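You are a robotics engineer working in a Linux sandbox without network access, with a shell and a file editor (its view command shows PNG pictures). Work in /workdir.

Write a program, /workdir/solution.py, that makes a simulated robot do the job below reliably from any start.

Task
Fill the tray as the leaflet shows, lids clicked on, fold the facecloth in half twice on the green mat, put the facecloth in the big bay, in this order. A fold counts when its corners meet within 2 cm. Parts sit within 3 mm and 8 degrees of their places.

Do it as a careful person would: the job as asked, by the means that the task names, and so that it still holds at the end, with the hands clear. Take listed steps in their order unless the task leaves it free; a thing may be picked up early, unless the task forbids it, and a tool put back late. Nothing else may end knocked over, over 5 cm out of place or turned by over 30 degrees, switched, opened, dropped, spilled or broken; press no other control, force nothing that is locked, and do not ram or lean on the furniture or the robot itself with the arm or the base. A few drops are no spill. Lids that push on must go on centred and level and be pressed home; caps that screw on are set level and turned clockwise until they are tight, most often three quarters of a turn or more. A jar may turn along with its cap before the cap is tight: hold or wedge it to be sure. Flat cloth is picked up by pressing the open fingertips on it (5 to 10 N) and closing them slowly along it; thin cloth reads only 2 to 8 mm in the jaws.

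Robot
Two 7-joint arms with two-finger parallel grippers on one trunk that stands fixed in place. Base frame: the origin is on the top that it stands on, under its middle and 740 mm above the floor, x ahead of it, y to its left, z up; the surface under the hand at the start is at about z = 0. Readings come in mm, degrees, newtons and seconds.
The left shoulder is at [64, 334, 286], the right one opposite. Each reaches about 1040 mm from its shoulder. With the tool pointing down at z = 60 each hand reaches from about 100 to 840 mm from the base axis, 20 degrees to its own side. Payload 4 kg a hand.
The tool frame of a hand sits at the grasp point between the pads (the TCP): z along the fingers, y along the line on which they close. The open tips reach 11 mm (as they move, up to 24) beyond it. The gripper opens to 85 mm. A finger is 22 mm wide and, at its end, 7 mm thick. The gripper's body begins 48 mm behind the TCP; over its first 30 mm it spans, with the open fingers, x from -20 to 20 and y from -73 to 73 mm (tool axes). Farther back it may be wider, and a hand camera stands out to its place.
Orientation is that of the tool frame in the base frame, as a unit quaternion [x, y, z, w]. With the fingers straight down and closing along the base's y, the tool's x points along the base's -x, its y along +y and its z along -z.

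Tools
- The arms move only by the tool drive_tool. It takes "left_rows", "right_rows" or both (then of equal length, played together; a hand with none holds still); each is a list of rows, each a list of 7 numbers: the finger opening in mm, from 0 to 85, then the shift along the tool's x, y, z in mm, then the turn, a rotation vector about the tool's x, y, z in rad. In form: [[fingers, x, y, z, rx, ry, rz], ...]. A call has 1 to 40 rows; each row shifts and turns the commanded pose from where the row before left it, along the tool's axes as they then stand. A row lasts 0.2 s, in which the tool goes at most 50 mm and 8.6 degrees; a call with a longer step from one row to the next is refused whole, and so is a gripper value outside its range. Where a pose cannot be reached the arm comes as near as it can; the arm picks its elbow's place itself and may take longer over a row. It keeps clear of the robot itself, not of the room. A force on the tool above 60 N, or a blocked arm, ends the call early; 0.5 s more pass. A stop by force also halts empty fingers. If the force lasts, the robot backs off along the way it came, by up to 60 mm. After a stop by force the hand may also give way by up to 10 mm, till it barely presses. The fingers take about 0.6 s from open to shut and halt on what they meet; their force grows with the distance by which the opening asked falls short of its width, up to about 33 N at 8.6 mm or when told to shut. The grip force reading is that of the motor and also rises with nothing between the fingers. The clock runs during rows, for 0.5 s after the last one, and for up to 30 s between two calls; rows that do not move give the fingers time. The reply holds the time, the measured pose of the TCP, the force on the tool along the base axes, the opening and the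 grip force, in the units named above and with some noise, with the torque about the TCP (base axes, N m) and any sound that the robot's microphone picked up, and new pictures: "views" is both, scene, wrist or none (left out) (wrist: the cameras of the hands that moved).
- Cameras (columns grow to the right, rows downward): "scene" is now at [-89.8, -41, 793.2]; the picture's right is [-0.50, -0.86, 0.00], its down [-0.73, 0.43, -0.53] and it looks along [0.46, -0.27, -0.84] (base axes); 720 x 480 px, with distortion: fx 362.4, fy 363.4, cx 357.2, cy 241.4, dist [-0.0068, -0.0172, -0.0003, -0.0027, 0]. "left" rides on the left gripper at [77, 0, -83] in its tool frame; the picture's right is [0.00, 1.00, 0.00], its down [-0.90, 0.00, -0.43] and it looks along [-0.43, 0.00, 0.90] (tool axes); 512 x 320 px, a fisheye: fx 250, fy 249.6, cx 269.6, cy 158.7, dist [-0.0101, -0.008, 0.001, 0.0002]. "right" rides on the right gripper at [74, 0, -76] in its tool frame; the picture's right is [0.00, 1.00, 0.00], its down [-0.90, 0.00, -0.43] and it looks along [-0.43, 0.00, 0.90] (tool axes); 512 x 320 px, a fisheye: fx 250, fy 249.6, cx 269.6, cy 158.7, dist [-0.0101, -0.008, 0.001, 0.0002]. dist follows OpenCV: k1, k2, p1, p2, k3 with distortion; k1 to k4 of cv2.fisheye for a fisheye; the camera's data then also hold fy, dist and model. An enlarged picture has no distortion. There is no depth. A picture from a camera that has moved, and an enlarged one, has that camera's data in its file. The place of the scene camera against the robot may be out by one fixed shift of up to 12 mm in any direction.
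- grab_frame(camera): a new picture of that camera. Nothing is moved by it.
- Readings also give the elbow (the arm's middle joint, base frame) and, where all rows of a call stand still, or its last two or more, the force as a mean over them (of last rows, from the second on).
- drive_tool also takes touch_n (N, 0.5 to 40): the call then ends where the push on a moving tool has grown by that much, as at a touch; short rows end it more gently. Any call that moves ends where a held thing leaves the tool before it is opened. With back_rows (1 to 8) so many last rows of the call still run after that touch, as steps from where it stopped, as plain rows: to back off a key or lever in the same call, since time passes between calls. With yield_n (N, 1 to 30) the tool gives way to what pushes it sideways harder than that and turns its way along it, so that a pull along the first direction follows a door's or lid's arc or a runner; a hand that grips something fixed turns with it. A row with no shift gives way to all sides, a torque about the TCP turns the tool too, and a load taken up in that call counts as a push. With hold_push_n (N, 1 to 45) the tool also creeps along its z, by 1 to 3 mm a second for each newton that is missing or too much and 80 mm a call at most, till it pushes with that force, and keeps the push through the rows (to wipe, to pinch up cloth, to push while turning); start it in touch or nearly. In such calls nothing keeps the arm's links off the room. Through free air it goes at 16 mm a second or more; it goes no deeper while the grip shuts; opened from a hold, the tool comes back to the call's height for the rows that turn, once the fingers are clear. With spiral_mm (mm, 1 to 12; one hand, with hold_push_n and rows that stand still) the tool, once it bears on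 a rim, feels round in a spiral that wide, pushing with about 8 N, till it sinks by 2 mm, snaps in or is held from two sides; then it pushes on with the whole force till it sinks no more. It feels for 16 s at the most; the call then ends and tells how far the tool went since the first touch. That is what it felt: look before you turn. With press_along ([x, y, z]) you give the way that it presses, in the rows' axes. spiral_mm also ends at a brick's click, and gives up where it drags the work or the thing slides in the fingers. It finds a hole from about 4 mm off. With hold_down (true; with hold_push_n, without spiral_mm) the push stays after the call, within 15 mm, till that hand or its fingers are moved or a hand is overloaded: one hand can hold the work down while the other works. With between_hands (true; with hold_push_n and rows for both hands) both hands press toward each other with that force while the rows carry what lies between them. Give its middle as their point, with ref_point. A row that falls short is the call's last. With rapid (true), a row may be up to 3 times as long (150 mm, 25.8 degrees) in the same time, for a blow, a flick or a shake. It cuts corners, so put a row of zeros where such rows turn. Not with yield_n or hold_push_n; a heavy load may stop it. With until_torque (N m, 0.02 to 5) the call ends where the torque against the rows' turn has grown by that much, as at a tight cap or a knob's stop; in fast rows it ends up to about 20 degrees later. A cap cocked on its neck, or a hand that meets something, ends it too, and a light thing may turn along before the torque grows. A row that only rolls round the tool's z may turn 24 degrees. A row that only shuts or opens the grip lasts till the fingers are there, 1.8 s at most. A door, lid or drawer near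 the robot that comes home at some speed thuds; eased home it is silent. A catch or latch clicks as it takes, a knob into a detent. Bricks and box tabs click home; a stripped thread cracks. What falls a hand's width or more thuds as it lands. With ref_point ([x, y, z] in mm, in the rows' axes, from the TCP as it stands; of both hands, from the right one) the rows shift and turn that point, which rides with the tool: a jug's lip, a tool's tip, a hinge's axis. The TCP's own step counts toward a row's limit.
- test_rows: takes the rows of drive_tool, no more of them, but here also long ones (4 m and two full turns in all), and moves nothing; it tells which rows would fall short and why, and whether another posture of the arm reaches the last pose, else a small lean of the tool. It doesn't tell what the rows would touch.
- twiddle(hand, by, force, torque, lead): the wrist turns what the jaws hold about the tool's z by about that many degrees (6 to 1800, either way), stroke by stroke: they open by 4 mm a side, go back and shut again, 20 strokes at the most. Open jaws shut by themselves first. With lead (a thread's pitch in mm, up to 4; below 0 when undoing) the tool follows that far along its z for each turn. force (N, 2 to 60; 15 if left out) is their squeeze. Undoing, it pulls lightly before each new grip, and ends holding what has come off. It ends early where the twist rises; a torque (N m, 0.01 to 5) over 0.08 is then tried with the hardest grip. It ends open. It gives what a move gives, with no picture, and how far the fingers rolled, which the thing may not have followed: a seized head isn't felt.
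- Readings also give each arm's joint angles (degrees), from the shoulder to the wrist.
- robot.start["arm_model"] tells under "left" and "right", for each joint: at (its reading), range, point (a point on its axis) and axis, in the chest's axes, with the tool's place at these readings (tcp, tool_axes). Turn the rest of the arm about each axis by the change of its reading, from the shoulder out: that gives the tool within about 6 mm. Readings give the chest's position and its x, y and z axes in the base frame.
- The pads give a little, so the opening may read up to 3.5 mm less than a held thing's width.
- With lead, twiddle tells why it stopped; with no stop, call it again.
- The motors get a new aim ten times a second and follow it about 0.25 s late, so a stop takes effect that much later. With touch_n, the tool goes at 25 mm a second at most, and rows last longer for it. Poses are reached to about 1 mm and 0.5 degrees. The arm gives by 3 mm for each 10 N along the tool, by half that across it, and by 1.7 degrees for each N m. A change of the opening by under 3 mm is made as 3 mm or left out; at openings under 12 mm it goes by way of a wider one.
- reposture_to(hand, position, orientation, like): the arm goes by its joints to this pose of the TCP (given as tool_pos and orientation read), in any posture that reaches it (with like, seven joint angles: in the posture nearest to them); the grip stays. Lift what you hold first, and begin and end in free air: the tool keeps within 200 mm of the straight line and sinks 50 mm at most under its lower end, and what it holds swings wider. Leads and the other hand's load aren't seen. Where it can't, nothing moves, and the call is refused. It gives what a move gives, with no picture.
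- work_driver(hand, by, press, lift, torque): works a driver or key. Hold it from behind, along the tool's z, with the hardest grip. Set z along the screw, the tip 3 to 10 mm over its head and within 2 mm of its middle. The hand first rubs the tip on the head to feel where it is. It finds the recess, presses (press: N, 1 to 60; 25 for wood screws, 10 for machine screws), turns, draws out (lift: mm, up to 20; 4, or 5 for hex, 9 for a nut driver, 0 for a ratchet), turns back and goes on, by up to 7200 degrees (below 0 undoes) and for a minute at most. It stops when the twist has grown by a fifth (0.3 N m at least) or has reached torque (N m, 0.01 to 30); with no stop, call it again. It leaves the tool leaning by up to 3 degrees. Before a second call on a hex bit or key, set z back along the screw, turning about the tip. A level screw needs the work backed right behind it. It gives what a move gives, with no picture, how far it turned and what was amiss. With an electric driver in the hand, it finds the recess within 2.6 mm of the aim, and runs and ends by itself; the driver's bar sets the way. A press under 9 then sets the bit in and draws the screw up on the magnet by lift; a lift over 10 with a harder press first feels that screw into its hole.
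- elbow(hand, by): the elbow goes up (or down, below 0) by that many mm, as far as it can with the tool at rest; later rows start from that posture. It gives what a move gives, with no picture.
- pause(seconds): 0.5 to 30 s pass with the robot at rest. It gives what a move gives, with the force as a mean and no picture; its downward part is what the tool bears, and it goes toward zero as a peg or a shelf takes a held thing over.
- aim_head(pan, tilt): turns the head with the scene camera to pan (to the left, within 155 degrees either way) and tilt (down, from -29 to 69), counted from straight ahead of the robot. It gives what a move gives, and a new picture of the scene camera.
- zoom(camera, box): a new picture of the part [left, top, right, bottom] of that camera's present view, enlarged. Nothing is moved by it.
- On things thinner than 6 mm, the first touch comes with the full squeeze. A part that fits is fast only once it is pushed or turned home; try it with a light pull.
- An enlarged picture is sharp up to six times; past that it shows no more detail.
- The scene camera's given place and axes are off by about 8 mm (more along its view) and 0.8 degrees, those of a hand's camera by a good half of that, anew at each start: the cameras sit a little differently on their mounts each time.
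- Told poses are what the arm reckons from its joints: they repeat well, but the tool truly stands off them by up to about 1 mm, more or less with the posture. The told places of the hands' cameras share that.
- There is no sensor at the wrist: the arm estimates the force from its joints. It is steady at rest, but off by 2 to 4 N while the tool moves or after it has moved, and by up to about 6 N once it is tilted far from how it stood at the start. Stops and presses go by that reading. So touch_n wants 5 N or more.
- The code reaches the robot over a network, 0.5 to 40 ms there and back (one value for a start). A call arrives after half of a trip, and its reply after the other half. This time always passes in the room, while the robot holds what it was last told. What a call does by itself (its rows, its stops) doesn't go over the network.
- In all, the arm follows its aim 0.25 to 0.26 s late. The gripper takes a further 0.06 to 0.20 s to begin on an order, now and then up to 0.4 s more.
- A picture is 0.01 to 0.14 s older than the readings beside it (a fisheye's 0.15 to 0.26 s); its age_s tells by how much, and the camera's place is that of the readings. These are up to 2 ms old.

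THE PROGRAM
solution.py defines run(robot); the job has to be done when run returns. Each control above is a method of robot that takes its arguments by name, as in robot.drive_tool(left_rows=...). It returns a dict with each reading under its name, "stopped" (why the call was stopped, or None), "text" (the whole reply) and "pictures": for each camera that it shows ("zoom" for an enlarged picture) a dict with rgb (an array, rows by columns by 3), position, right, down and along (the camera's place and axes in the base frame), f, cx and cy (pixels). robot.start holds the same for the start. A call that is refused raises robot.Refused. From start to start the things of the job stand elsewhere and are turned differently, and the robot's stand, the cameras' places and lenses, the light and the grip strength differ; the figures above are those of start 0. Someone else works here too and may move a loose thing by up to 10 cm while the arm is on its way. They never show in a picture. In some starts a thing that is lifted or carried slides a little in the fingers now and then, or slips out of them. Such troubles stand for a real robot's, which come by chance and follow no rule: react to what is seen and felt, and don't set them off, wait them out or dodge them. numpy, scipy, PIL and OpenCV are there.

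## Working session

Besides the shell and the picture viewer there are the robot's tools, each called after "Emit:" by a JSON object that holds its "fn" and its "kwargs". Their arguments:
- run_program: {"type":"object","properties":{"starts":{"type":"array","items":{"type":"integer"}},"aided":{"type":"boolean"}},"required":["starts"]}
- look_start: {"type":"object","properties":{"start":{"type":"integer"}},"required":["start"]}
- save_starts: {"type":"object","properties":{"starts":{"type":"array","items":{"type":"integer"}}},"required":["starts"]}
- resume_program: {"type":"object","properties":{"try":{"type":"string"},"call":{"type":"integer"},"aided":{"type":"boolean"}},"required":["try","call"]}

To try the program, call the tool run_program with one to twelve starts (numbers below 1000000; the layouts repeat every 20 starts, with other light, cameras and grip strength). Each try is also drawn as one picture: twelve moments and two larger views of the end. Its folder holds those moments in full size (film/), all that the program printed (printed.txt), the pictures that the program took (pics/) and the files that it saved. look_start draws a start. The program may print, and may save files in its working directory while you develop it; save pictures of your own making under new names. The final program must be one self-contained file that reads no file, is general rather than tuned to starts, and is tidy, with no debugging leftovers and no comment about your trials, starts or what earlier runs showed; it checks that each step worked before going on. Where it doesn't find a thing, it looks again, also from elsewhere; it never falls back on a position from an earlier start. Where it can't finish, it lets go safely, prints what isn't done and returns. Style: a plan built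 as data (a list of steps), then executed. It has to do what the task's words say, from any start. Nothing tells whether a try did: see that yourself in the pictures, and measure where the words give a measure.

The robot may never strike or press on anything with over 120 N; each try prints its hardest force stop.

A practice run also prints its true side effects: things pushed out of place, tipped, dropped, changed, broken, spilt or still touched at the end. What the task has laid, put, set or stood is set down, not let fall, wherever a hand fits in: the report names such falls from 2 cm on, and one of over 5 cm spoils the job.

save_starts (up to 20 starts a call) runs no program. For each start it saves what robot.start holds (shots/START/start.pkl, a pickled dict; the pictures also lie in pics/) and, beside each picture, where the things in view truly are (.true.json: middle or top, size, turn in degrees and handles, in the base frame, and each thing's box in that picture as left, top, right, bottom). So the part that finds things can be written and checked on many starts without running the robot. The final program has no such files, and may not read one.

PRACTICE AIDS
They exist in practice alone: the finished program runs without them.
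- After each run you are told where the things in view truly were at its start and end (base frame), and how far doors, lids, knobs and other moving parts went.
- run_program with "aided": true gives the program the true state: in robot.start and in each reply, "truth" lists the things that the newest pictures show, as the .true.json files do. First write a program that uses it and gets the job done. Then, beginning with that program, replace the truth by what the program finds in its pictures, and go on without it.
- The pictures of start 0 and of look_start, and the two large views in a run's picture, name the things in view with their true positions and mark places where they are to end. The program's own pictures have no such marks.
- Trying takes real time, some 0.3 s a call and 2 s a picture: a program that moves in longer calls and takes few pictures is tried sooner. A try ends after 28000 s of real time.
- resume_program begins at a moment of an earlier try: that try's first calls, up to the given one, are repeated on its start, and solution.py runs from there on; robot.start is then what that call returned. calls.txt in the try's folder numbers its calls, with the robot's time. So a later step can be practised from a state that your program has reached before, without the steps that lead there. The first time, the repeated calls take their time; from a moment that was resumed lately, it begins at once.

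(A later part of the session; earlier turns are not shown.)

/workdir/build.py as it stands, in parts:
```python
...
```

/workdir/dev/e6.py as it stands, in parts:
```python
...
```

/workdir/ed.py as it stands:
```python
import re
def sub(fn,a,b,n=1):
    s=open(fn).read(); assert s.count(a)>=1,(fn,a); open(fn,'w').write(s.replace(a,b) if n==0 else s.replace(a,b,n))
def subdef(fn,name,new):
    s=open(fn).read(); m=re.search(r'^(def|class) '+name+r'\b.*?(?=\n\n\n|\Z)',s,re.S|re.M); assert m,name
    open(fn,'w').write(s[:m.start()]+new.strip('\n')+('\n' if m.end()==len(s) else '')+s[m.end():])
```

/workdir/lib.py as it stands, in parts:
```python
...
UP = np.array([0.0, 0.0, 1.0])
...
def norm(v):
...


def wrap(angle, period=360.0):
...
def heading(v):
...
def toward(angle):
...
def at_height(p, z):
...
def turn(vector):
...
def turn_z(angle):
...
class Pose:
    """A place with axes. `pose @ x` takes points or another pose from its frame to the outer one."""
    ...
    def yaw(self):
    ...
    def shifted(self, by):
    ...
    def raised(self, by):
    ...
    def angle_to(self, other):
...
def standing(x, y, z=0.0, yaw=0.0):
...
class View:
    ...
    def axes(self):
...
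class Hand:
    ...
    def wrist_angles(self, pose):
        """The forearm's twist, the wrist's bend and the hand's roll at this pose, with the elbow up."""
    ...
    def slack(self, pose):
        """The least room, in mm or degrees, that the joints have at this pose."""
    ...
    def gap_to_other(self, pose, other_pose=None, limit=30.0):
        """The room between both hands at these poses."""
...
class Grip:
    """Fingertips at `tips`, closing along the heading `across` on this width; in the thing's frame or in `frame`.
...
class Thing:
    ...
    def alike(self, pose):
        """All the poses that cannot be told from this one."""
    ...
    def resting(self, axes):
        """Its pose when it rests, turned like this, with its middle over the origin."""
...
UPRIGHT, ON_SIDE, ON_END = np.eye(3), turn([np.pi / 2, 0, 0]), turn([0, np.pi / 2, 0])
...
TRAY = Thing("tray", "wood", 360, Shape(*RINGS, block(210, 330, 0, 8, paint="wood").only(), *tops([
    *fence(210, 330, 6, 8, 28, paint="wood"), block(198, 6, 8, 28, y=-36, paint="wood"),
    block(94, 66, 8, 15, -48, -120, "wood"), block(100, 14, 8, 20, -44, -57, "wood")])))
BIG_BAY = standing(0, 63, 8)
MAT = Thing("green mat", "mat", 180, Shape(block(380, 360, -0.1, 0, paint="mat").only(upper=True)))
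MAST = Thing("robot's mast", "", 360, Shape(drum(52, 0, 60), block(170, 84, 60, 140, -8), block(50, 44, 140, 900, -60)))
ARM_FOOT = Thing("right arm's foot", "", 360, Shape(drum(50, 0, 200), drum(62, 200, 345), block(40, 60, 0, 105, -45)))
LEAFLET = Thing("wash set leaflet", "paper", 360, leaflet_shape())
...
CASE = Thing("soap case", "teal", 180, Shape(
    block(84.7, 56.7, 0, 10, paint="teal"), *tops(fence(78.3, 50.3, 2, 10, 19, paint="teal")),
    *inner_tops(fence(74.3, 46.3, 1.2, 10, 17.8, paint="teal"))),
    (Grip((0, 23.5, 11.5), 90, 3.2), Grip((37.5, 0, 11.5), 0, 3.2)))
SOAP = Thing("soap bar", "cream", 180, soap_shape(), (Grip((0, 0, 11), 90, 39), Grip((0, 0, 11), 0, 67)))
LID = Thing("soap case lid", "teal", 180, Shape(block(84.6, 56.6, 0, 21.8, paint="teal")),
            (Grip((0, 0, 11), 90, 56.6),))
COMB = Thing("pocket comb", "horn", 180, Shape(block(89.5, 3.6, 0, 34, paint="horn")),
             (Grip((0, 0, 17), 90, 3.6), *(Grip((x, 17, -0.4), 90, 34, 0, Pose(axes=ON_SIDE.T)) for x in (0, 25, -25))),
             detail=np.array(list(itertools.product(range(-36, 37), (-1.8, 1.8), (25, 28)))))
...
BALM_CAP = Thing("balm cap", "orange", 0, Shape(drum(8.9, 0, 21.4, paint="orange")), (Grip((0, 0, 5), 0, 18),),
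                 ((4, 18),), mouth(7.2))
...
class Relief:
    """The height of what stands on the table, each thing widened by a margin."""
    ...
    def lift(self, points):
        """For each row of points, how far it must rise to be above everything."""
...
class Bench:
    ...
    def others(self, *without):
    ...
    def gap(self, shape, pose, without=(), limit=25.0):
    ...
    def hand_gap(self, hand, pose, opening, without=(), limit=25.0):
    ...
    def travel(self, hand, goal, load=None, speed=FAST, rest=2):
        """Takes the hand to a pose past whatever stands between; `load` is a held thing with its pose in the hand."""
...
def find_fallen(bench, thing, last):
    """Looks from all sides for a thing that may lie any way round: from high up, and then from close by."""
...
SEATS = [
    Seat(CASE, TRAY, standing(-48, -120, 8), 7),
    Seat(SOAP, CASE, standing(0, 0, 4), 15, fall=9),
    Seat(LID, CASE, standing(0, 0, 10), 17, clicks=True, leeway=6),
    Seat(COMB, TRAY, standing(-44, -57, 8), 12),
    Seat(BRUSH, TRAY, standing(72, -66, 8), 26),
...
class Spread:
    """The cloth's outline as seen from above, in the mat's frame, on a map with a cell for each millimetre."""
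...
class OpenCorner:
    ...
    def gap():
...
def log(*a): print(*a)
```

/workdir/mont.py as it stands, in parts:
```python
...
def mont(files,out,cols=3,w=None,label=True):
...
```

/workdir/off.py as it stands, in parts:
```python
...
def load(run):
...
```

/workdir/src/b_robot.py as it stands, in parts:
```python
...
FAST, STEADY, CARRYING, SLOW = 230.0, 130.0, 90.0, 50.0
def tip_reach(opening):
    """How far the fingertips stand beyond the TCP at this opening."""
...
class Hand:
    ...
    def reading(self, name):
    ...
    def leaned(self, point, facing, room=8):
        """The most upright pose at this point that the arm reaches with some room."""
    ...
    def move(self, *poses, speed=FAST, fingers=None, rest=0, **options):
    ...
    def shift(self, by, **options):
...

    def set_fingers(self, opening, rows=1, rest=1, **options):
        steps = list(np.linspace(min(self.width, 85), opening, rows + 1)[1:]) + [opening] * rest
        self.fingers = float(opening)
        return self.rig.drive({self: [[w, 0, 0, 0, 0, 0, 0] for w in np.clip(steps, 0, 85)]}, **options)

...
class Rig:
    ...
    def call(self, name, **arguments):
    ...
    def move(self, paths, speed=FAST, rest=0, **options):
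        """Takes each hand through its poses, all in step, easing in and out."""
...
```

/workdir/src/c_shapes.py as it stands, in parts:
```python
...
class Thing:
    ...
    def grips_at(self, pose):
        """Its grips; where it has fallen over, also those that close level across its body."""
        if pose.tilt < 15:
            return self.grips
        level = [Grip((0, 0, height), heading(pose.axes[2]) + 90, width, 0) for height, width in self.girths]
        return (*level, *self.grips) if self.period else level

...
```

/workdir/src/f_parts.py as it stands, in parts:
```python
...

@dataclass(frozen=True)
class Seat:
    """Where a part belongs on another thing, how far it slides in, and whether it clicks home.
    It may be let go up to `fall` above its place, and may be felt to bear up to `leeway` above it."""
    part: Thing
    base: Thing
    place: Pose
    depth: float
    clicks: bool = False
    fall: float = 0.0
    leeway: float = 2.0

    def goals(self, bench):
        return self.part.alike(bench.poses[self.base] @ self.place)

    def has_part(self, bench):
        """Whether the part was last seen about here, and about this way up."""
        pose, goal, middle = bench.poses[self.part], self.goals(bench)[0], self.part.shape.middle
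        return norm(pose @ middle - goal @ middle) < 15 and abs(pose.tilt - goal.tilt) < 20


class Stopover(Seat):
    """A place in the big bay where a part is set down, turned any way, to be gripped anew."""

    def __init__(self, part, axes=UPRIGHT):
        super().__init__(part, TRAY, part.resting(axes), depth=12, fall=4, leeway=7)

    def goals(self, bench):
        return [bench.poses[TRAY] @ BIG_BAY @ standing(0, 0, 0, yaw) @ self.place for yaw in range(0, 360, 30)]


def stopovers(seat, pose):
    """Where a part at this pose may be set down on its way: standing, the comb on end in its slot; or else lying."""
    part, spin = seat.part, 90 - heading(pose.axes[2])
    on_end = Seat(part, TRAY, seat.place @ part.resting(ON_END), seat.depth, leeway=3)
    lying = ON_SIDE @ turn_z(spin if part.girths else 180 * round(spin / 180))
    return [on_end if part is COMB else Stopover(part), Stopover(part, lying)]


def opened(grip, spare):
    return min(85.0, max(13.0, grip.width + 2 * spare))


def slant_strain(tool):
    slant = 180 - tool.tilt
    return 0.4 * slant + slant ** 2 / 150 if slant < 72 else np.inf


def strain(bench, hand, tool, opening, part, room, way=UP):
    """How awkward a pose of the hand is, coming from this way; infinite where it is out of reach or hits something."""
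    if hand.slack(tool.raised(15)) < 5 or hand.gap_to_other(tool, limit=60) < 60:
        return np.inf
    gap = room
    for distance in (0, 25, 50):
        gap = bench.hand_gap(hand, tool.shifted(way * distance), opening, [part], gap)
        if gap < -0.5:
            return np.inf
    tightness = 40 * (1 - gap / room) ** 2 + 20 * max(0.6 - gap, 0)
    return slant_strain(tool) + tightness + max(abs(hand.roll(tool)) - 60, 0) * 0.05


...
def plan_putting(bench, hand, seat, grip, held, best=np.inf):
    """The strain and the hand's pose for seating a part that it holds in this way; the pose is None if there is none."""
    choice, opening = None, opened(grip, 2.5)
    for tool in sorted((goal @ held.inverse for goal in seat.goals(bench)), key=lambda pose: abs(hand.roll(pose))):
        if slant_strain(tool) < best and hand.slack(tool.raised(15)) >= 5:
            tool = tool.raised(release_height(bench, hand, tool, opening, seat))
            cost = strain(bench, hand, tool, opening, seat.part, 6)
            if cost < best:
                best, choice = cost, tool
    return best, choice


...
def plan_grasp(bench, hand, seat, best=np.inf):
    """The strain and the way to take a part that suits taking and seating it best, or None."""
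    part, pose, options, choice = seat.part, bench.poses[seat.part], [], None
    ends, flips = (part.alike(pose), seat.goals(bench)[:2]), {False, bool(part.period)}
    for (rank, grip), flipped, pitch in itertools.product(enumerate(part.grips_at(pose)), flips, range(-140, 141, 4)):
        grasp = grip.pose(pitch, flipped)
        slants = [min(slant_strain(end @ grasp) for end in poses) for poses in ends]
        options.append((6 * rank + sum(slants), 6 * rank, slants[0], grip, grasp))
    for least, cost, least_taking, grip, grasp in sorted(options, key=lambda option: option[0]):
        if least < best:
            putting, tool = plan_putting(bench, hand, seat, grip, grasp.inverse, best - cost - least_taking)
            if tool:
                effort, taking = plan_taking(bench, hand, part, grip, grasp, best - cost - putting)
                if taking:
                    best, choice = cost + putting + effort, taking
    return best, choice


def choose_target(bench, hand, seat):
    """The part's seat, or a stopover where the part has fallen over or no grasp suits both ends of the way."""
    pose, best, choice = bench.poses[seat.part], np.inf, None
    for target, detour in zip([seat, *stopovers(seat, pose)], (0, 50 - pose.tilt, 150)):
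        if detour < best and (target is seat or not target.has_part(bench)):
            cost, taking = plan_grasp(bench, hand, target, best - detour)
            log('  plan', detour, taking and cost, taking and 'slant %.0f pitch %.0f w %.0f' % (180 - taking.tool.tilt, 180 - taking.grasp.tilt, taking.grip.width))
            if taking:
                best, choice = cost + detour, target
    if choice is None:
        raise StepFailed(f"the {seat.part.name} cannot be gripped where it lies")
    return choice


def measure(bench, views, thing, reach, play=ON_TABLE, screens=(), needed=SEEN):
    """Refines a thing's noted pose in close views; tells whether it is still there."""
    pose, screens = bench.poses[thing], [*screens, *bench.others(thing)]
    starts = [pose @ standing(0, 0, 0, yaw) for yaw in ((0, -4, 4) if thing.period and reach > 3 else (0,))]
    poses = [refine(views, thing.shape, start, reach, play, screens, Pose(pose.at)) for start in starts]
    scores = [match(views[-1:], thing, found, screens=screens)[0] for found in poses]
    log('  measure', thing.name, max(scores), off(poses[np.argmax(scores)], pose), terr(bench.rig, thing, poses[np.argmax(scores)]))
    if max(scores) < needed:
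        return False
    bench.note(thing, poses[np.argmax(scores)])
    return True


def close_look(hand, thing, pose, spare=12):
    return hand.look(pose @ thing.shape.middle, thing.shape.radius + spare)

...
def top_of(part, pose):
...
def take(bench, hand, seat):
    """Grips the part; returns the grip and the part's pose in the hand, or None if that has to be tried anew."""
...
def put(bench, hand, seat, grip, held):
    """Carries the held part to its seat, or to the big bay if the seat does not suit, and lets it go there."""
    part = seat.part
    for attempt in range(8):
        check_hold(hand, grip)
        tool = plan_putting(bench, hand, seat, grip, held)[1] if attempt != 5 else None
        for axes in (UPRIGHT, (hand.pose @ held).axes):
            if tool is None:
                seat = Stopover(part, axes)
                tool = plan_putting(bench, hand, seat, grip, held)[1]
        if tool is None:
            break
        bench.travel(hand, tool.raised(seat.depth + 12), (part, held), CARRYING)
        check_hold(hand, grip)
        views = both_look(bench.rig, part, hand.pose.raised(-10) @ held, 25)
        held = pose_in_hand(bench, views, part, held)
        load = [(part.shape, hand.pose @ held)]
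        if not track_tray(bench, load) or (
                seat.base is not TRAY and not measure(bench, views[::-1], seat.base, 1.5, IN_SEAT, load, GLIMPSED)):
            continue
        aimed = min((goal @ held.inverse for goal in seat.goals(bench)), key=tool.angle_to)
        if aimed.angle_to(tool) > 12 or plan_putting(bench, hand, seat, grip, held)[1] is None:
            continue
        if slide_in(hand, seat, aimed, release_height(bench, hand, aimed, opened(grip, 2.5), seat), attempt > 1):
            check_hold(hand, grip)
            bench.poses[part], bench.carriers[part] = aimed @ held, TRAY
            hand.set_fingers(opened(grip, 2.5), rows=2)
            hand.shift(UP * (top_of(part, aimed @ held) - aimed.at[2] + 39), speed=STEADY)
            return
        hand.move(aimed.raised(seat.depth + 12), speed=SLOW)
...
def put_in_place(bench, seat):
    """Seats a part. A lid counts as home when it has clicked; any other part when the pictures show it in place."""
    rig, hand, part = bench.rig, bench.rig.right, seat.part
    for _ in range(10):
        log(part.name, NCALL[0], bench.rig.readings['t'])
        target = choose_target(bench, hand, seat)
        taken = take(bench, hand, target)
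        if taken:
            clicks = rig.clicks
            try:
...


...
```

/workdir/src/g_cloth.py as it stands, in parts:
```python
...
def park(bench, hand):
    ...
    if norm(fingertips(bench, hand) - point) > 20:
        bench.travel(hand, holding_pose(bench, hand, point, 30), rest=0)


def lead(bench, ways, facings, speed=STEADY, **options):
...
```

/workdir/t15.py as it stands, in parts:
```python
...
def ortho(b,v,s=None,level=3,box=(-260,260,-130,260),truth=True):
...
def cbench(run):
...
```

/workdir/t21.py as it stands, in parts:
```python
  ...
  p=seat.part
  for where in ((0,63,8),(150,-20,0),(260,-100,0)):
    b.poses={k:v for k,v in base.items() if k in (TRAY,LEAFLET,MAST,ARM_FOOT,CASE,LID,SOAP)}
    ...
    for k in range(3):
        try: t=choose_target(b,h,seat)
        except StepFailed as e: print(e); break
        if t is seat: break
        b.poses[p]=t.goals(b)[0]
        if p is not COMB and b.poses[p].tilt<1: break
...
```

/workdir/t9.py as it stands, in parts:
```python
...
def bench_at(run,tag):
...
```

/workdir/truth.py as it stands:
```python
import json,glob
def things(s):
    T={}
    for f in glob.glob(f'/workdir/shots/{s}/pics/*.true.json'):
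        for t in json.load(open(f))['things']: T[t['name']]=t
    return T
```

```bash
cd /workdir && cat > a.py <<'E'
from ed import *
f='src/f_parts.py'
sub(f,'''        pose, goal, middle = bench.poses[self.part], self.goals(bench)[0], self.part.shape.middle
        return norm(pose @ middle - goal @ middle) < 15 and abs(pose.tilt - goal.tilt) < 20''',
'''        pose, middle = bench.poses[self.part], self.part.shape.middle
        return any(norm(pose @ middle - goal @ middle) < 15 and pose.axes[:, 2] @ goal.axes[:, 2] > 0.94
                   for goal in self.goals(bench))''')
subdef(f,'Stopover','''
@dataclass(frozen=True)
class Stopover(Seat):
    """A place where a part is set down to be gripped anew: it rests there like this, turned by one of the yaws."""
    rest: Pose = Pose()
    yaws: range = range(0, 360, 30)

    def goals(self, bench):
        return [bench.poses[TRAY] @ self.place @ standing(0, 0, 0, yaw) @ self.rest for yaw in self.yaws]


def in_big_bay(part, axes=UPRIGHT, **options):
    return Stopover(part, TRAY, BIG_BAY, 12, fall=4, leeway=7, rest=part.resting(axes), **options)
''')
subdef(f,'stopovers','''
def stopovers(seat, pose):
    """Where a part at this pose may be set down on its way, each with a cost. It is stood in the big bay, or first
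    laid there. A fallen comb is stood on end in its slot, and then tipped over in it."""
    part, spin = seat.part, 90 - heading(pose.axes[2])
    lying = in_big_bay(part, ON_SIDE @ turn_z(spin if part.girths else spin - wrap(spin, 180)), yaws=range(90, 181, 30))
    if part is not COMB:
        return [(in_big_bay(part), 50 - pose.tilt), (lying, 100)]
    rests = (part.resting(turn([0, np.pi / 4, 0])), 30), (part.resting(ON_END), 40)
    return [(Stopover(part, TRAY, seat.place, seat.depth, leeway=4, rest=rest, yaws=range(0, 360, 180)), cost)
            for rest, cost in rests] + [(lying, 200)]
''')
sub(f,'''    return 0.4 * slant + slant ** 2 / 150 if slant < 72 else np.inf''','''    return 0.4 * slant + slant ** 2 / 150 if slant < 72 and abs(tool.axes[2, 1]) < 0.65 else np.inf''')
subdef(f,'choose_target','''
def choose_target(bench, hand, seat):
    """The part's seat, or a stopover where no grasp suits both ends of the way; None if it cannot be gripped at all."""
    best, choice = np.inf, None
    for target, detour in [(seat, 0), *stopovers(seat, bench.poses[seat.part])]:
        if detour < best and (target is seat or not target.has_part(bench)):
            cost, taking = plan_grasp(bench, hand, target, best - detour)
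            log('  plan', round(detour), taking and '%.0f slant %.0f pitch %.0f w %.0f' % (cost, 180 - taking.tool.tilt, 180 - taking.grasp.tilt, taking.grip.width))
            if taking:
                best, choice = cost + detour, target
    return choice


def nudge(bench, hand, part, attempt):
    """Draws a part that lies too tight for the fingers toward open ground with a fingertip."""
    pose, ways = bench.poses[part], np.array([toward(angle) for angle in range(0, 360, 20)])
    crowding = sum(Relief(bench.others(part, MAT), margin).lift(pose @ part.shape.crust + ways[:, None] * distance)
                   for margin, distance in ((0, 8), (0, 16), (6, 25), (12, 30), (24, 40)))
    way, top = ways[np.argsort(crowding)[attempt]], at_height(pose @ part.shape.middle, top_of(part, pose))
    tool = min((hand.leaned(top + UP * tip_reach(0), facing) for facing in range(0, 360, 15)),
               key=lambda tool: sum(strain(bench, hand, tool.shifted(way * d), 0, part, 6) for d in (0, 25)))
    hand.fingers = 0.0
    bench.travel(hand, tool.raised(25))
    hand.move(tool.raised(-25), speed=SLOW, touch_n=5)
    log('  NUDGE', heading(way), hand.pose.at - tool.at, hand.force)
    hand.shift(way * 25, speed=SLOW, touch_n=8)
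    hand.shift(UP * 60, speed=STEADY)
    find_fallen(bench, part, top)
''')
sub(f,'''    for _ in range(10):
        log(part.name''','''    for attempt in range(10):
        log(part.name''')
sub(f,'''        taken = take(bench, hand, target)
''','''        if target is None:
            nudge(bench, hand, part, attempt)
            continue
        taken = take(bench, hand, target)
''')
sub(f,'''        for axes in (UPRIGHT, (hand.pose @ held).axes):
            if tool is None:
                seat = Stopover(part, axes)''','''        for axes in (UPRIGHT, (hand.pose @ held).axes):
            if tool is None:
                seat = in_big_bay(part, axes)''')
# ---- posture
sub('src/b_robot.py','''    def set_fingers(''','''    def tuck_elbow(self):
        """Turns an elbow that has drifted back to its place, a little away from the other arm."""
        angles = self.reading("joint angles")
        drift = angles[2] - (40 if self is self.rig.left else -10)
        if abs(drift) > 28:
            like = angles - drift * np.array([0.75, 0, 1, 0, -0.3, 0, 0])
            with contextlib.suppress(StepFailed):
                self.rig.call("reposture_to", hand=self.side, position=self.reading("tool_pos").tolist(),
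                              orientation=self.reading("orientation").tolist(), like=like.tolist())
            log('  tuck', self.side, angles.round(), self.reading("joint angles").round())

    def set_fingers(''')
g='src/g_cloth.py'
sub(g,'''point, 30), rest=0)
''','''point, 30), rest=0)
    hand.tuck_elbow()
''')
sub('t21.py',"        try: t=choose_target(b,h,seat)\n        except StepFailed as e: print(e); break\n        if t is seat: break","        t=choose_target(b,h,seat)\n        if t is seat or t is None: break")
E
python3 a.py; python3 build.py dev/e6.py; python3 lint.py; sed -i 's/(150,-20,0)/(170,-20,0)/' t21.py; python3 t21.py 1 | cut -c1-90 | tr '\n' ' ' | sed 's/s \(pocket\|tooth\|balm\)/s\n\1/g; s/  plan//g'
```

```text
pocket comb (0, 63, 8)  0 None  30 None  40 None    1s
pocket comb (170, -20, 0)  0 None  30 None  40 106 slant 28 pitch 90 w 34  0 None  30 31 slant 38 pitch 52 w 4  0 51 slant 41 pitch 4 w 4  40 None    2s
pocket comb (260, -100, 0)  0 None  30 None  40 112 slant 28 pitch 90 w 34  0 None  30 31 slant 38 pitch 52 w 4  0 51 slant 41 pitch 4 w 4  40 None    3s
toothbrush (0, 63, 8)  0 99 slant 34 pitch 56 w 9  -40 107 slant 22 pitch 68 w 9    5s
toothbrush (170, -20, 0)  0 None  -40 None  100 12 slant 2 pitch 88 w 18  0 98 slant 42 pitch 48 w 9  -40 98 slant 42 pitch 48 w 9    8s
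toothbrush (260, -100, 0)  0 98 slant 26 pitch 64 w 9  -40 81 slant 38 pitch 52 w 18    4s
toothbrush cap (0, 63, 8)  0 143 slant 23 pitch 72 w 24  -40 None  100 12 slant 2 pitch 92 w 24  0 80 slant 42 pitch 48 w 24  -40 84 slant 50 pitch 40 w 24    17s
toothbrush cap (170, -20, 0)  0 79 slant 42 pitch 48 w 24  -40 79 slant 42 pitch 48 w 24    8s
toothbrush cap (260, -100, 0)  0 77 slant 38 pitch 52 w 24  -40 77 slant 38 pitch 52 w 24    7s
toothpaste tube (0, 63, 8)  0 None  -40 93 slant 38 pitch 52 w 26    8s
toothpaste tube (170, -20, 0)  0 None  -40 151 slant 36 pitch 56 w 26  100 9 slant 2 pitch 92 w 26  0 None  -40 None    17s
toothpaste tube (260, -100, 0)  0 None  -40 73 slant 38 pitch 52 w 26    7s
balm stick (0, 63, 8)  0 None  -40 None    6s
balm stick (170, -20, 0)  0 None  -40 None  100 42 slant 2 pitch 92 w 17  0 None  -40 None    12s
balm stick (260, -100, 0)  0 None  -40 None  100 72 slant 18 pitch 108 w 17  0 None  -40 None    13s
balm cap (0, 63, 8)  0 None  -40 None    4s
balm cap (170, -20, 0)  0 120 slant 34 pitch 56 w 18  -40 121 slant 46 pitch 44 w 18    4s
balm cap (260, -100, 0)  0 117 slant 26 pitch 64 w 18  -40 None  100 None    4s 
```

```bash
cd /workdir && cat t15.py; python3 cl.py 029_start119 | cut -c1-200 | sed -n 1,32p
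```

```text
from t9 import *
def ortho(b,v,s=None,level=3,box=(-260,260,-130,260),truth=True):
    a=np.stack(np.meshgrid(np.arange(box[0],box[1]),np.arange(box[3],box[2],-1)),-1).astype(float)
    im=sample(v.rgb,v.project(b.poses[MAT]@np.insert(a,2,level,-1)))[:,:,::-1].copy()
    px=lambda p:np.int32(np.stack([p[...,0]-box[0],box[3]-p[...,1]],-1))
    if s:
        for p in px(s.outline[::4]): cv2.circle(im,p.tolist(),0,(255,255,0))
        for t in s.tips: cv2.line(im,px(t.at).tolist(),px(t.at-t.inward*15).tolist(),(0,255,255)); cv2.putText(im,'%.1f'%t.squareness,px(t.at-t.inward*25).tolist(),0,.45,(0,255,255))
    for t in (v.truth or []) if truth else []:
        if t['name']=='facecloth':
            for c in b.poses[MAT].inverse@np.array(t['own_corners']): cv2.circle(im,px(c).tolist(),5,(255,0,0),1)
    cv2.putText(im,str(v.n),(3,15),0,.5,(0,0,255),2)
    return im
def cbench(run):
    b=bench_at(run,'find_leaflet'); b.poses[MAT]=standing(173,-251,0,-45); return b
if __name__=='__main__':
    ims=[]
    for arg in sys.argv[2:]:
        run,*ns=arg.split(':'); b=cbench(run)
        for v in load(run):
            if (str(v.n) in ns[0].split(',')) if ns else v.tag in('first_fold','second_fold','stow_cloth'): ims.append(ortho(b,v,Spread(b,[v])))
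    mont(ims,'v/m.png',int(sys.argv[1]),min(520,1560//int(sys.argv[1])))
== 029_start119 
 see29 .24 stage 0 PL w8.8 0:60 > >  | see36 .46 PR w4.3 2:15 > > 
 see47 .31 PL w5.2 3:69 > >short31short32 lay60-271 >  | see58 .29 
 see60 .29  | see62 .29 
 see68 .33 stage 0 PR w4.3 1:22 > >  | see76 .21 
 see78 .21  | see80 .21 
 see82 .21  | see88 .21 stage 0 PL w8.0 3:44 > > 
 see95 .45 PR w7.6 2:34 > >  | see106 .27 PL w10.8 3:48 > >short85short86 lay90-163 > 
 see117 .28 PL w8.4 0:14 > >short29short29 lay-30-276 >  | see129 .34 stage 0 PR w7.1 2:34 
 see139 .36 PL w9.2 0:26 >short7 >  | see148 .37 PR w4.1 2:28 > > 
 see159 .43 PL w4.8 1:15 > >short21short21 lay30-292 > guard  | see170 .41 PL w4.1 3:21 > >short58short59 lay-60-217 > 
 see182 .66 stage 0 PR w5.6 0:22 > >  | see190 .3 PL w7.6 2:65 > >short50short49 lay0-235 > 
 see201 .52 PL w4.1 1:20 > >short55short56 lay90-223 > if time.time()-T0>CAP[0]: raise TimeoutError TimeoutError END 539.1 2703.1
```

```bash
cd /workdir && cat > a.py <<'E'
from t9 import *
b=bench_at('013_start88','toothbrush cap'); h=b.rig.right; T=b.poses[TRAY]
b.rig.readings['left_tool_pos']=T@[-270,120,170]
base=dict(b.poses)
b.poses={k:v for k,v in base.items() if k in (TRAY,LEAFLET,MAST,ARM_FOOT,CASE,LID,SOAP)}
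for s in SEATS[3:7]: b.poses[s.part]=b.poses[s.base]@s.place
p=BALM_CAP
g=Grip((0,0,4),0,18)
for pitch in (50,-50):
  for goal in in_big_bay(p).goals(b):
    t=goal@g.pose(pitch)
    print(pitch,round(heading(-T.axes.T@t.axes[:,2])),round(h.slack(t.raised(15))),h.wrist_angles(t).round(),round(h.gap_to_other(t,limit=60)),round(b.hand_gap(h,t,23,[p],10),1),round(b.gap(h.wrist,t)),round((t@h.wrist.corners)[:,2].min()))
E
python3 a.py | sed 's/np.float64//g;s/array//g'; python3 -c "
import pickle;s=pickle.load(open('/workdir/shots/2/start.pkl','rb'));print(s['arm_model']['right'])"
```

```text
50 -90 35 [77. 51. -5.] 60 -10.8 -9 8
50 -60 48 [ 45.  65. -22.] 60 -28.9 -27 8
50 -30 29 [ 27.  84. -22.] 60 -5.0 -3 8
50 0 14 [ 14.  98. -14.] 60 1.4 12 8
50 30 9 [ -0. 104.   0.] 60 -4.7 -3 8
50 60 15 [-15.  98.  14.] 60 -2.9 -1 8
50 90 30 [-28.  83.  23.] 60 -4.8 -3 8
50 120 49 [-46.  64.  22.] 60 -3.3 -1 8
50 150 32 [-79.  50.   4.] -4 -4.8 -3 8
50 180 -42 [-130.   64.  -26.] -29 1.4 12 8
50 -150 -112 [178. 104.   2.] 52 -5.3 -3 8
50 -120 -35 [127.  62.  25.] 60 -12.8 -11 8
-50 90 -2 [ -28.   83. -157.] 60 -4.8 -3 41
-50 120 -2 [ -46.   64. -158.] 60 1.4 9 41
-50 150 -19 [ -79.   50. -176.] -4 1.4 9 41
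-50 180 -42 [-130.   64.  154.] -29 1.4 12 41
-50 -150 -112 [ 178.  104. -178.] 52 1.4 9 41
-50 -120 -35 [ 127.   62. -155.] 60 1.4 6 40
-50 -90 -17 [ 77.  51. 175.] 60 -0.0 2 40
-50 -60 -2 [ 45.  65. 158.] 60 -28.9 -27 40
-50 -30 -2 [ 27.  84. 158.] 60 1.4 9 40
-50 0 -11 [ 14.  98. 166.] 60 1.4 12 40
-50 30 -25 [  -0.  104. -180.] 60 1.4 9 40
-50 60 -10 [ -15.   98. -166.] 60 1.4 9 41
{'at': [-6.39, 17.7, 34.67, 87.96, -10.21, 77.47, -137.98], 'range': [[-175.0, 175.0], [-126.0, 126.0], [-175.0, 175.0], [2.0, 145.0], [-175.0, 175.0], [-117.0, 117.0], [-175.0, 175.0]], 'point': [[60.0, -330.0, -128.3], [59.4, -335.3, 0.0], [122.3, -348.8, 200.5], [189.8, -351.1, 399.8], [345.1, -482.4, 353.6], [422.1, -551.5, 330.7], [422.3, -551.4, 163.3]], 'axis': [[0.0, 0.0, 1.0], [0.1113, 0.9938, 0.0], [-0.3022, 0.0338, -0.9527], [0.6301, 0.757, -0.173], [-0.7256, 0.6533, 0.2161], [0.6691, 0.7432, 0.0001], [-0.0007, 0.0005, 1.0]], 'slides': [False, False, False, False, False, False, False], 'tcp': [422.4, -551.5, 21.2], 'tool_axes': [[-1.0, -0.0003, -0.0007], [-0.0003, 1.0, -0.0005], [0.0007, -0.0005, -1.0]]}
```

```bash
cd /workdir && cat > a.py <<'E'
from ed import *
f='src/f_parts.py'
sub(f,'''        pose, middle = bench.poses[self.part], self.part.shape.middle
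        return any(norm(pose @ middle - goal @ middle) < 15 and pose.axes[:, 2] @ goal.axes[:, 2] > 0.94
                   for goal in self.goals(bench))''','''        pairs, middle = itertools.product(self.part.alike(bench.poses[self.part]), self.goals(bench)), self.part.shape.middle
        return any(norm(pose @ middle - goal @ middle) < 15 and pose.angle_to(goal) < 20 for pose, goal in pairs)''')
sub(f,'and about this way up','and turned about this way')
sub(f,'''it rests there like this, turned by one of the yaws."""
    rest: Pose = Pose()
    yaws: range = range(0, 360, 30)
''','''it rests like this on one of the spots, turned by a yaw."""
    rest: Pose = Pose()
    yaws: range = range(0, 360, 30)
    spots: tuple = ((0, 0),)
''')
sub(f,'''        return [bench.poses[TRAY] @ self.place @ standing(0, 0, 0, yaw) @ self.rest for yaw in self.yaws]''',
'''        place = bench.poses[TRAY] @ self.place
        return [place @ standing(*spot, 0, yaw) @ self.rest for spot in self.spots for yaw in self.yaws]''')
sub(f,'''leeway=7, rest=part.resting(axes), **options)''','''leeway=7, rest=part.resting(axes), yaws=yaws,
                    spots=((0, 0), (-40, -40), (30, 30)))''')
sub(f,'axes=UPRIGHT, **options','axes=UPRIGHT, yaws=range(0, 360, 30)')
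sub(f,'yaws=range(90, 181, 30)','range(90, 181, 30)')
sub(f,'''aimed = min((goal @ held.inverse for goal in seat.goals(bench)), key=tool.angle_to)''',
'''aimed = min((goal @ held.inverse for goal in seat.goals(bench)),
                    key=lambda pose: tool.angle_to(pose) + 99 * (norm(pose.at - tool.at) > 28))''')
sub('t21.py','b.poses[p]=t.goals(b)[0]','k=plan_grasp(b,h,t)[1]; b.poses[p]=plan_putting(b,h,t,k.grip,k.grasp.inverse)[1]@k.grasp.inverse')
E
python3 a.py; python3 build.py dev/e6.py; python3 lint.py; (python3 t21.py 1 > /tmp/o1 & python3 t21.py 2 > /tmp/o2; wait); cat /tmp/o1 /tmp/o2 | cut -c1-90 | tr '\n' ' ' | sed 's/s \(pocket\|tooth\|balm\)/s\n\1/g; s/  plan//g; s/slant //g; s/pitch //g'
```

```text
pocket comb (0, 63, 8)  0 None  30 None  40 None    2s
pocket comb (170, -20, 0)  0 None  30 None  40 106 28 90 w 34  0 None  30 31 6 84 w 4  0 62 5 40 w 4  40 None    4s
pocket comb (260, -100, 0)  0 None  30 None  40 112 28 90 w 34  0 None  30 31 6 84 w 4  0 62 5 40 w 4  40 None    4s
toothbrush (0, 63, 8)  0 99 34 56 w 9  -40 99 34 56 w 9    20s
toothbrush (170, -20, 0)  0 None  -40 102 26 64 w 9    19s
toothbrush (260, -100, 0)  0 98 26 64 w 9  -40 81 38 52 w 18    18s
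toothbrush cap (0, 63, 8)  0 143 23 72 w 24  -40 None  100 12 2 92 w 24  0 81 38 52 w 24  -40 88 42 48 w 24    56s
toothbrush cap (170, -20, 0)  0 79 42 48 w 24  -40 79 42 48 w 24    27s
toothbrush cap (260, -100, 0)  0 77 38 52 w 24  -40 77 38 52 w 24    24s
toothpaste tube (0, 63, 8)  0 None  -40 93 38 52 w 26    51s
toothpaste tube (170, -20, 0)  0 None  -40 151 36 56 w 26  100 9 2 92 w 26  0 None  -40 83 46 44 w 26    75s
toothpaste tube (260, -100, 0)  0 None  -40 73 38 52 w 26    40s
balm stick (0, 63, 8)  0 None  -40 None    14s
balm stick (170, -20, 0)  0 None  -40 None  100 41 2 92 w 17  0 None  -40 None    32s
balm stick (260, -100, 0)  0 None  -40 None  100 72 18 108 w 17  0 None  -40 104 46 44 w 17    49s
balm cap (0, 63, 8)  0 None  -40 117 46 44 w 18    19s
balm cap (170, -20, 0)  0 120 34 56 w 18  -40 116 46 44 w 18    18s
balm cap (260, -100, 0)  0 117 26 64 w 18  -40 None  100 None    9s
pocket comb (0, 63, 8)  0 None  30 None  40 127 24 90 w 34  0 None  30 31 6 84 w 4  0 62 5 40 w 4  40 None    7s
pocket comb (170, -20, 0)  0 None  30 None  40 127 36 90 w 34  0 None  30 31 38 52 w 4  0 51 41 4 w 4  40 None    7s
pocket comb (260, -100, 0)  0 None  30 None  40 106 28 90 w 34  0 None  30 31 6 84 w 4  0 62 5 40 w 4  40 None    4s
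toothbrush (0, 63, 8)  0 98 38 52 w 9  -40 89 34 56 w 18    20s
toothbrush (170, -20, 0)  0 103 42 48 w 18  -40 81 34 56 w 18    20s
toothbrush (260, -100, 0)  0 100 18 72 w 9  -40 118 35 56 w 18    21s
toothbrush cap (0, 63, 8)  0 80 42 48 w 24  -40 80 42 48 w 24    30s
toothbrush cap (170, -20, 0)  0 80 38 52 w 24  -40 80 42 48 w 24    29s
toothbrush cap (260, -100, 0)  0 None  -40 None  100 77 18 100 w 24  0 81 38 52 w 24  -40 88 42 48 w 24    60s
toothpaste tube (0, 63, 8)  0 None  -40 110 39 52 w 26    49s
toothpaste tube (170, -20, 0)  0 None  -40 74 38 52 w 26    43s
toothpaste tube (260, -100, 0)  0 None  -40 134 40 52 w 26    50s
balm stick (0, 63, 8)  0 None  -40 103 46 44 w 17    27s
balm stick (170, -20, 0)  0 None  -40 99 38 52 w 17    27s
balm stick (260, -100, 0)  0 None  -40 120 34 56 w 17    29s
balm cap (0, 63, 8)  0 None  -40 None  100 33 2 92 w 18  0 None  -40 None    21s
balm cap (170, -20, 0)  0 118 30 60 w 18  -40 116 46 44 w 18    19s
balm cap (260, -100, 0)  0 110 30 60 w 18  -40 None  100 None    10s 
```

```bash
cd /workdir && cat > a.py <<'E'
from ed import *
f='src/f_parts.py'
sub(f,'''    gap = room
    for distance in (0, 25, 50):
        gap = bench.hand_gap(hand, tool.shifted(way * distance), opening, [part], gap)
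        if gap < -0.5:
            return np.inf
    tightness = 40 * (1 - gap / room) ** 2 + 20 * max(0.6 - gap, 0)
''','''    gaps = []
    for distance in (0, 6, 25, 50):
        gaps.append(bench.hand_gap(hand, tool.shifted(way * distance), opening, [part], room if distance else 1))
        if gaps[-1] < -0.5:
            return np.inf
    tightness = 40 * (1 - min(gaps[1:]) / room) ** 2 + 20 * max(0.6 - min(gaps), 0)
''')
sub(f,'if slant_strain(tool) < best and hand.slack','if slant_strain(tool) + 1 < best and hand.slack')
sub(f,'        if least < best:','        if 1.1 * least < best:')
sub('src/c_shapes.py','if self.period else level','if not level or (self.period and pose.tilt < 75) else level')
sub('src/c_shapes.py','where it has fallen over, also those','where it has fallen over, those')
E
python3 a.py; python3 build.py dev/e6.py; cat > a.py <<'E'
from t9 import *
b=bench_at('013_start88','toothbrush cap'); h=b.rig.right; T=b.poses[TRAY]
b.rig.readings['left_tool_pos']=T@[-270,120,170]
base=dict(b.poses)
for k in map(int,sys.argv[1:]):
  seat=SEATS[k]; p=seat.part
  b.poses={k:v for k,v in base.items() if k in (TRAY,LEAFLET,MAST,ARM_FOOT,CASE,LID,SOAP)}
  for s in SEATS[3:k]: b.poses[s.part]=b.poses[s.base]@s.place
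  for spot in ((0,0),(-40,-40),(30,30),(30,-30)):
    out=[]; t0=time.time()
    for yaw in range(60,211,30):
        b.poses[p]=T@BIG_BAY@standing(*spot,0,yaw)@p.resting(ON_SIDE)
        out.append('%d:%.0f'%(yaw,plan_grasp(b,h,stopovers(seat,b.poses[p])[-2][0])[0]))
    print(p.name,spot,*out,'%.0fs'%(time.time()-t0),flush=True)
E
(python3 a.py 3 7 > /tmp/o1 & python3 a.py 8 6 > /tmp/o2; wait); cat /tmp/o1 /tmp/o2
```

```text
pocket comb (0, 0) 60:inf 90:89 120:88 150:105 180:inf 210:inf 8s
pocket comb (-40, -40) 60:inf 90:inf 120:inf 150:inf 180:inf 210:inf 11s
pocket comb (30, 30) 60:104 90:88 120:86 150:89 180:inf 210:inf 6s
pocket comb (30, -30) 60:105 90:88 120:87 150:inf 180:inf 210:inf 7s
balm stick (0, 0) 60:inf 90:74 120:inf 150:inf 180:75 210:73 31s
balm stick (-40, -40) 60:inf 90:inf 120:80 150:82 180:inf 210:inf 48s
balm stick (30, 30) 60:73 90:74 120:74 150:97 180:inf 210:72 21s
balm stick (30, -30) 60:inf 90:74 120:74 150:inf 180:inf 210:72 27s
balm cap (0, 0) 60:inf 90:73 120:inf 150:inf 180:74 210:110 23s
balm cap (-40, -40) 60:inf 90:inf 120:inf 150:inf 180:inf 210:inf 27s
balm cap (30, 30) 60:72 90:73 120:73 150:inf 180:inf 210:71 16s
balm cap (30, -30) 60:inf 90:73 120:73 150:inf 180:inf 210:71 21s
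toothpaste tube (0, 0) 60:92 90:103 120:124 150:inf 180:83 210:70 70s
toothpaste tube (-40, -40) 60:110 90:71 120:71 150:71 180:73 210:85 33s
toothpaste tube (30, 30) 60:73 90:70 120:74 150:71 180:73 210:69 12s
toothpaste tube (30, -30) 60:92 90:70 120:74 150:98 180:70 210:69 35s
```

```bash
cd /workdir && cat > a.py <<'E'
from t15 import *
ims=[]
for s in (101,102,104,105,107,110,112,115):
    run=f'029_start{s}'; b=cbench(run); v=load(run)[-1]; sp=Spread(b,[v],20)
    o=sp.outline-[325,59,0]; print(s,o.min(0),o.max(0),sp.area)
    ims.append(ortho(b,v,sp,20,(190,460,-70,190)))
mont(ims,'v/m.png',4,380)
E
python3 a.py
```

```text
101 [-81. -74.   0.] [81. 82.  0.] 23182.0
102 [-76. -75.   0.] [96. 92.  0.] 22766.0
104 [-75. -77.   0.] [89. 81.  0.] 23086.5
105 [-72. -77.   0.] [91. 85.  0.] 22295.5
107 [-85. -94.   0.] [80. 67.  0.] 24229.5
110 [-75. -86.   0.] [89. 70.  0.] 23713.0
112 [-71. -77.   0.] [92. 82.  0.] 23001.0
115 [-61. -79.   0.] [105.  83.   0.] 23202.5
```

View /workdir/v/m.png

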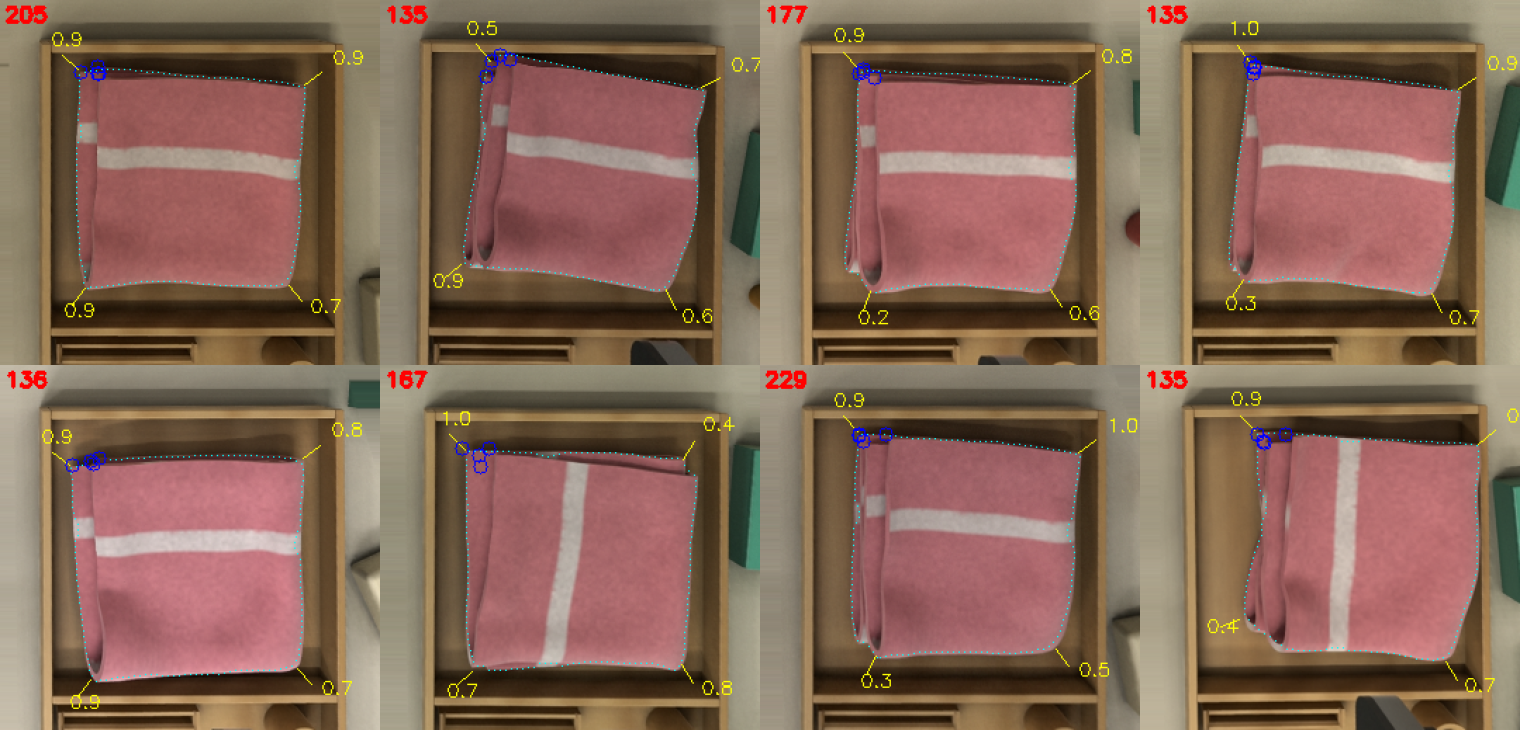

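```bash
cd /workdir && grep -n "tube" runs/013_start10/log.txt | cut -c1-150; grep -n -B4 "MOVED" runs/013_start10/log.txt | cut -c1-150; grep -h "^spot toothpaste" runs/01[23]*/log.txt | cut -c1-60
```

```text
11:spot toothpaste tube 0.65 0.61 0.51 TRUE[-0. -1.7 -0.] yaw 0 tilt 0/0
91:toothpaste tube 187 321.8
93:  measure toothpaste tube 0.57 d[-0.1 0.3 0.] r[0. -0. -1.] TRUE[-0.1 -1.5 -0.] yaw -1 tilt 0/0
94:  measure toothpaste tube 0.56 d[-0. -0.1 0.] r[0. -0. 0.] TRUE[-0.2 -1.5 0.] yaw -1 tilt 0/0
108:toothpaste tube 226 365.9
110:  measure toothpaste tube 0.25 d[4.3 -0.2 0.4] r[-0.1 0.3 -1.] TRUE[-0.2 -1.1 0.4] yaw -0 tilt 0/0
111:spot toothpaste tube 0.18 0.17 0.16 0.15 TRUE[-63.7 -30.3 -0.] yaw -81 tilt 0/0
112:spot toothpaste tube 0.53 0.45 0.21 0.21 0.25 TRUE[0.3 -0.7 0.] yaw 0 tilt 0/0
113:toothpaste tube 241 391.1
115:  MOVED toothpaste tube TRUE[0.3 -0.7 0.] yaw 0 tilt 0/0
116:spot toothpaste tube 0.17 0.17 0.16 0.17 0.18 TRUE[-63.7 -26.5 0.] yaw -34 tilt 0/0
117:spot toothpaste tube 0.23 0.16 0.23 0.18 0.22 TRUE[-221.7 228.2 -8.] yaw -36 tilt 0/0
118:FAILED the toothpaste tube was not found again
111-spot toothpaste tube 0.18 0.17 0.16 0.15 TRUE[-63.7 -30.3 -0.] yaw -81 tilt 0/0
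112-spot toothpaste tube 0.53 0.45 0.21 0.21 0.25 TRUE[0.3 -0.7 0.] yaw 0 tilt 0/0
113-toothpaste tube 241 391.1
114-  plan 27.37 False
115:  MOVED toothpaste tube TRUE[0.3 -0.7 0.] yaw 0 tilt 0/0
spot toothpaste tube 0.69 0.64 0.58 0.55 TRUE[0.1 1.1 0.] ya
spot toothpaste tube 0.65 0.61 0.51 TRUE[-0. -1.7 -0.] yaw 0
spot toothpaste tube 0.18 0.17 0.16 0.15 TRUE[-63.7 -30.3 -0
spot toothpaste tube 0.53 0.45 0.21 0.21 0.25 TRUE[0.3 -0.7 
spot toothpaste tube 0.17 0.17 0.16 0.17 0.18 TRUE[-63.7 -26
spot toothpaste tube 0.23 0.16 0.23 0.18 0.22 TRUE[-221.7 22
spot toothpaste tube 0.60 0.60 0.50 0.53 TRUE[0.8 2.1 0.] ya
spot toothpaste tube []
spot toothpaste tube 0.26 0.26 0.25 0.25 0.23 TRUE[-207.1 42
spot toothpaste tube 0.64 0.63 0.50 0.48 TRUE[-1.1 1.4 0.] y
spot toothpaste tube []
spot toothpaste tube 0.26 0.28 0.26 0.24 0.24 TRUE[-191.3 38
spot toothpaste tube 0.60 0.61 0.53 0.46 TRUE[-0.9 -1.4 -0.]
spot toothpaste tube []
spot toothpaste tube 0.24 0.22 0.21 0.23 0.20 TRUE[-99.2 358
spot toothpaste tube 0.68 0.53 0.53 0.53 TRUE[-1.1 -0.1 0.] 
spot toothpaste tube []
spot toothpaste tube 0.20 0.22 0.20 0.21 0.16 TRUE[-113.6 41
spot toothpaste tube 0.70 0.59 0.60 0.56 TRUE[0.4 0.8 0.] ya
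spot toothpaste tube []
spot toothpaste tube 0.33 0.31 0.32 0.33 0.31 TRUE[-196.8 38
spot toothpaste tube 0.65 0.65 0.54 0.33 TRUE[1.1 1.4 0.] ya
spot toothpaste tube 0.36 0.33 TRUE[1.4 0.2 11.] yaw 34 tilt
spot toothpaste tube 0.36 0.37 0.02 0.02 0.01 TRUE[3. -0.3 1
```

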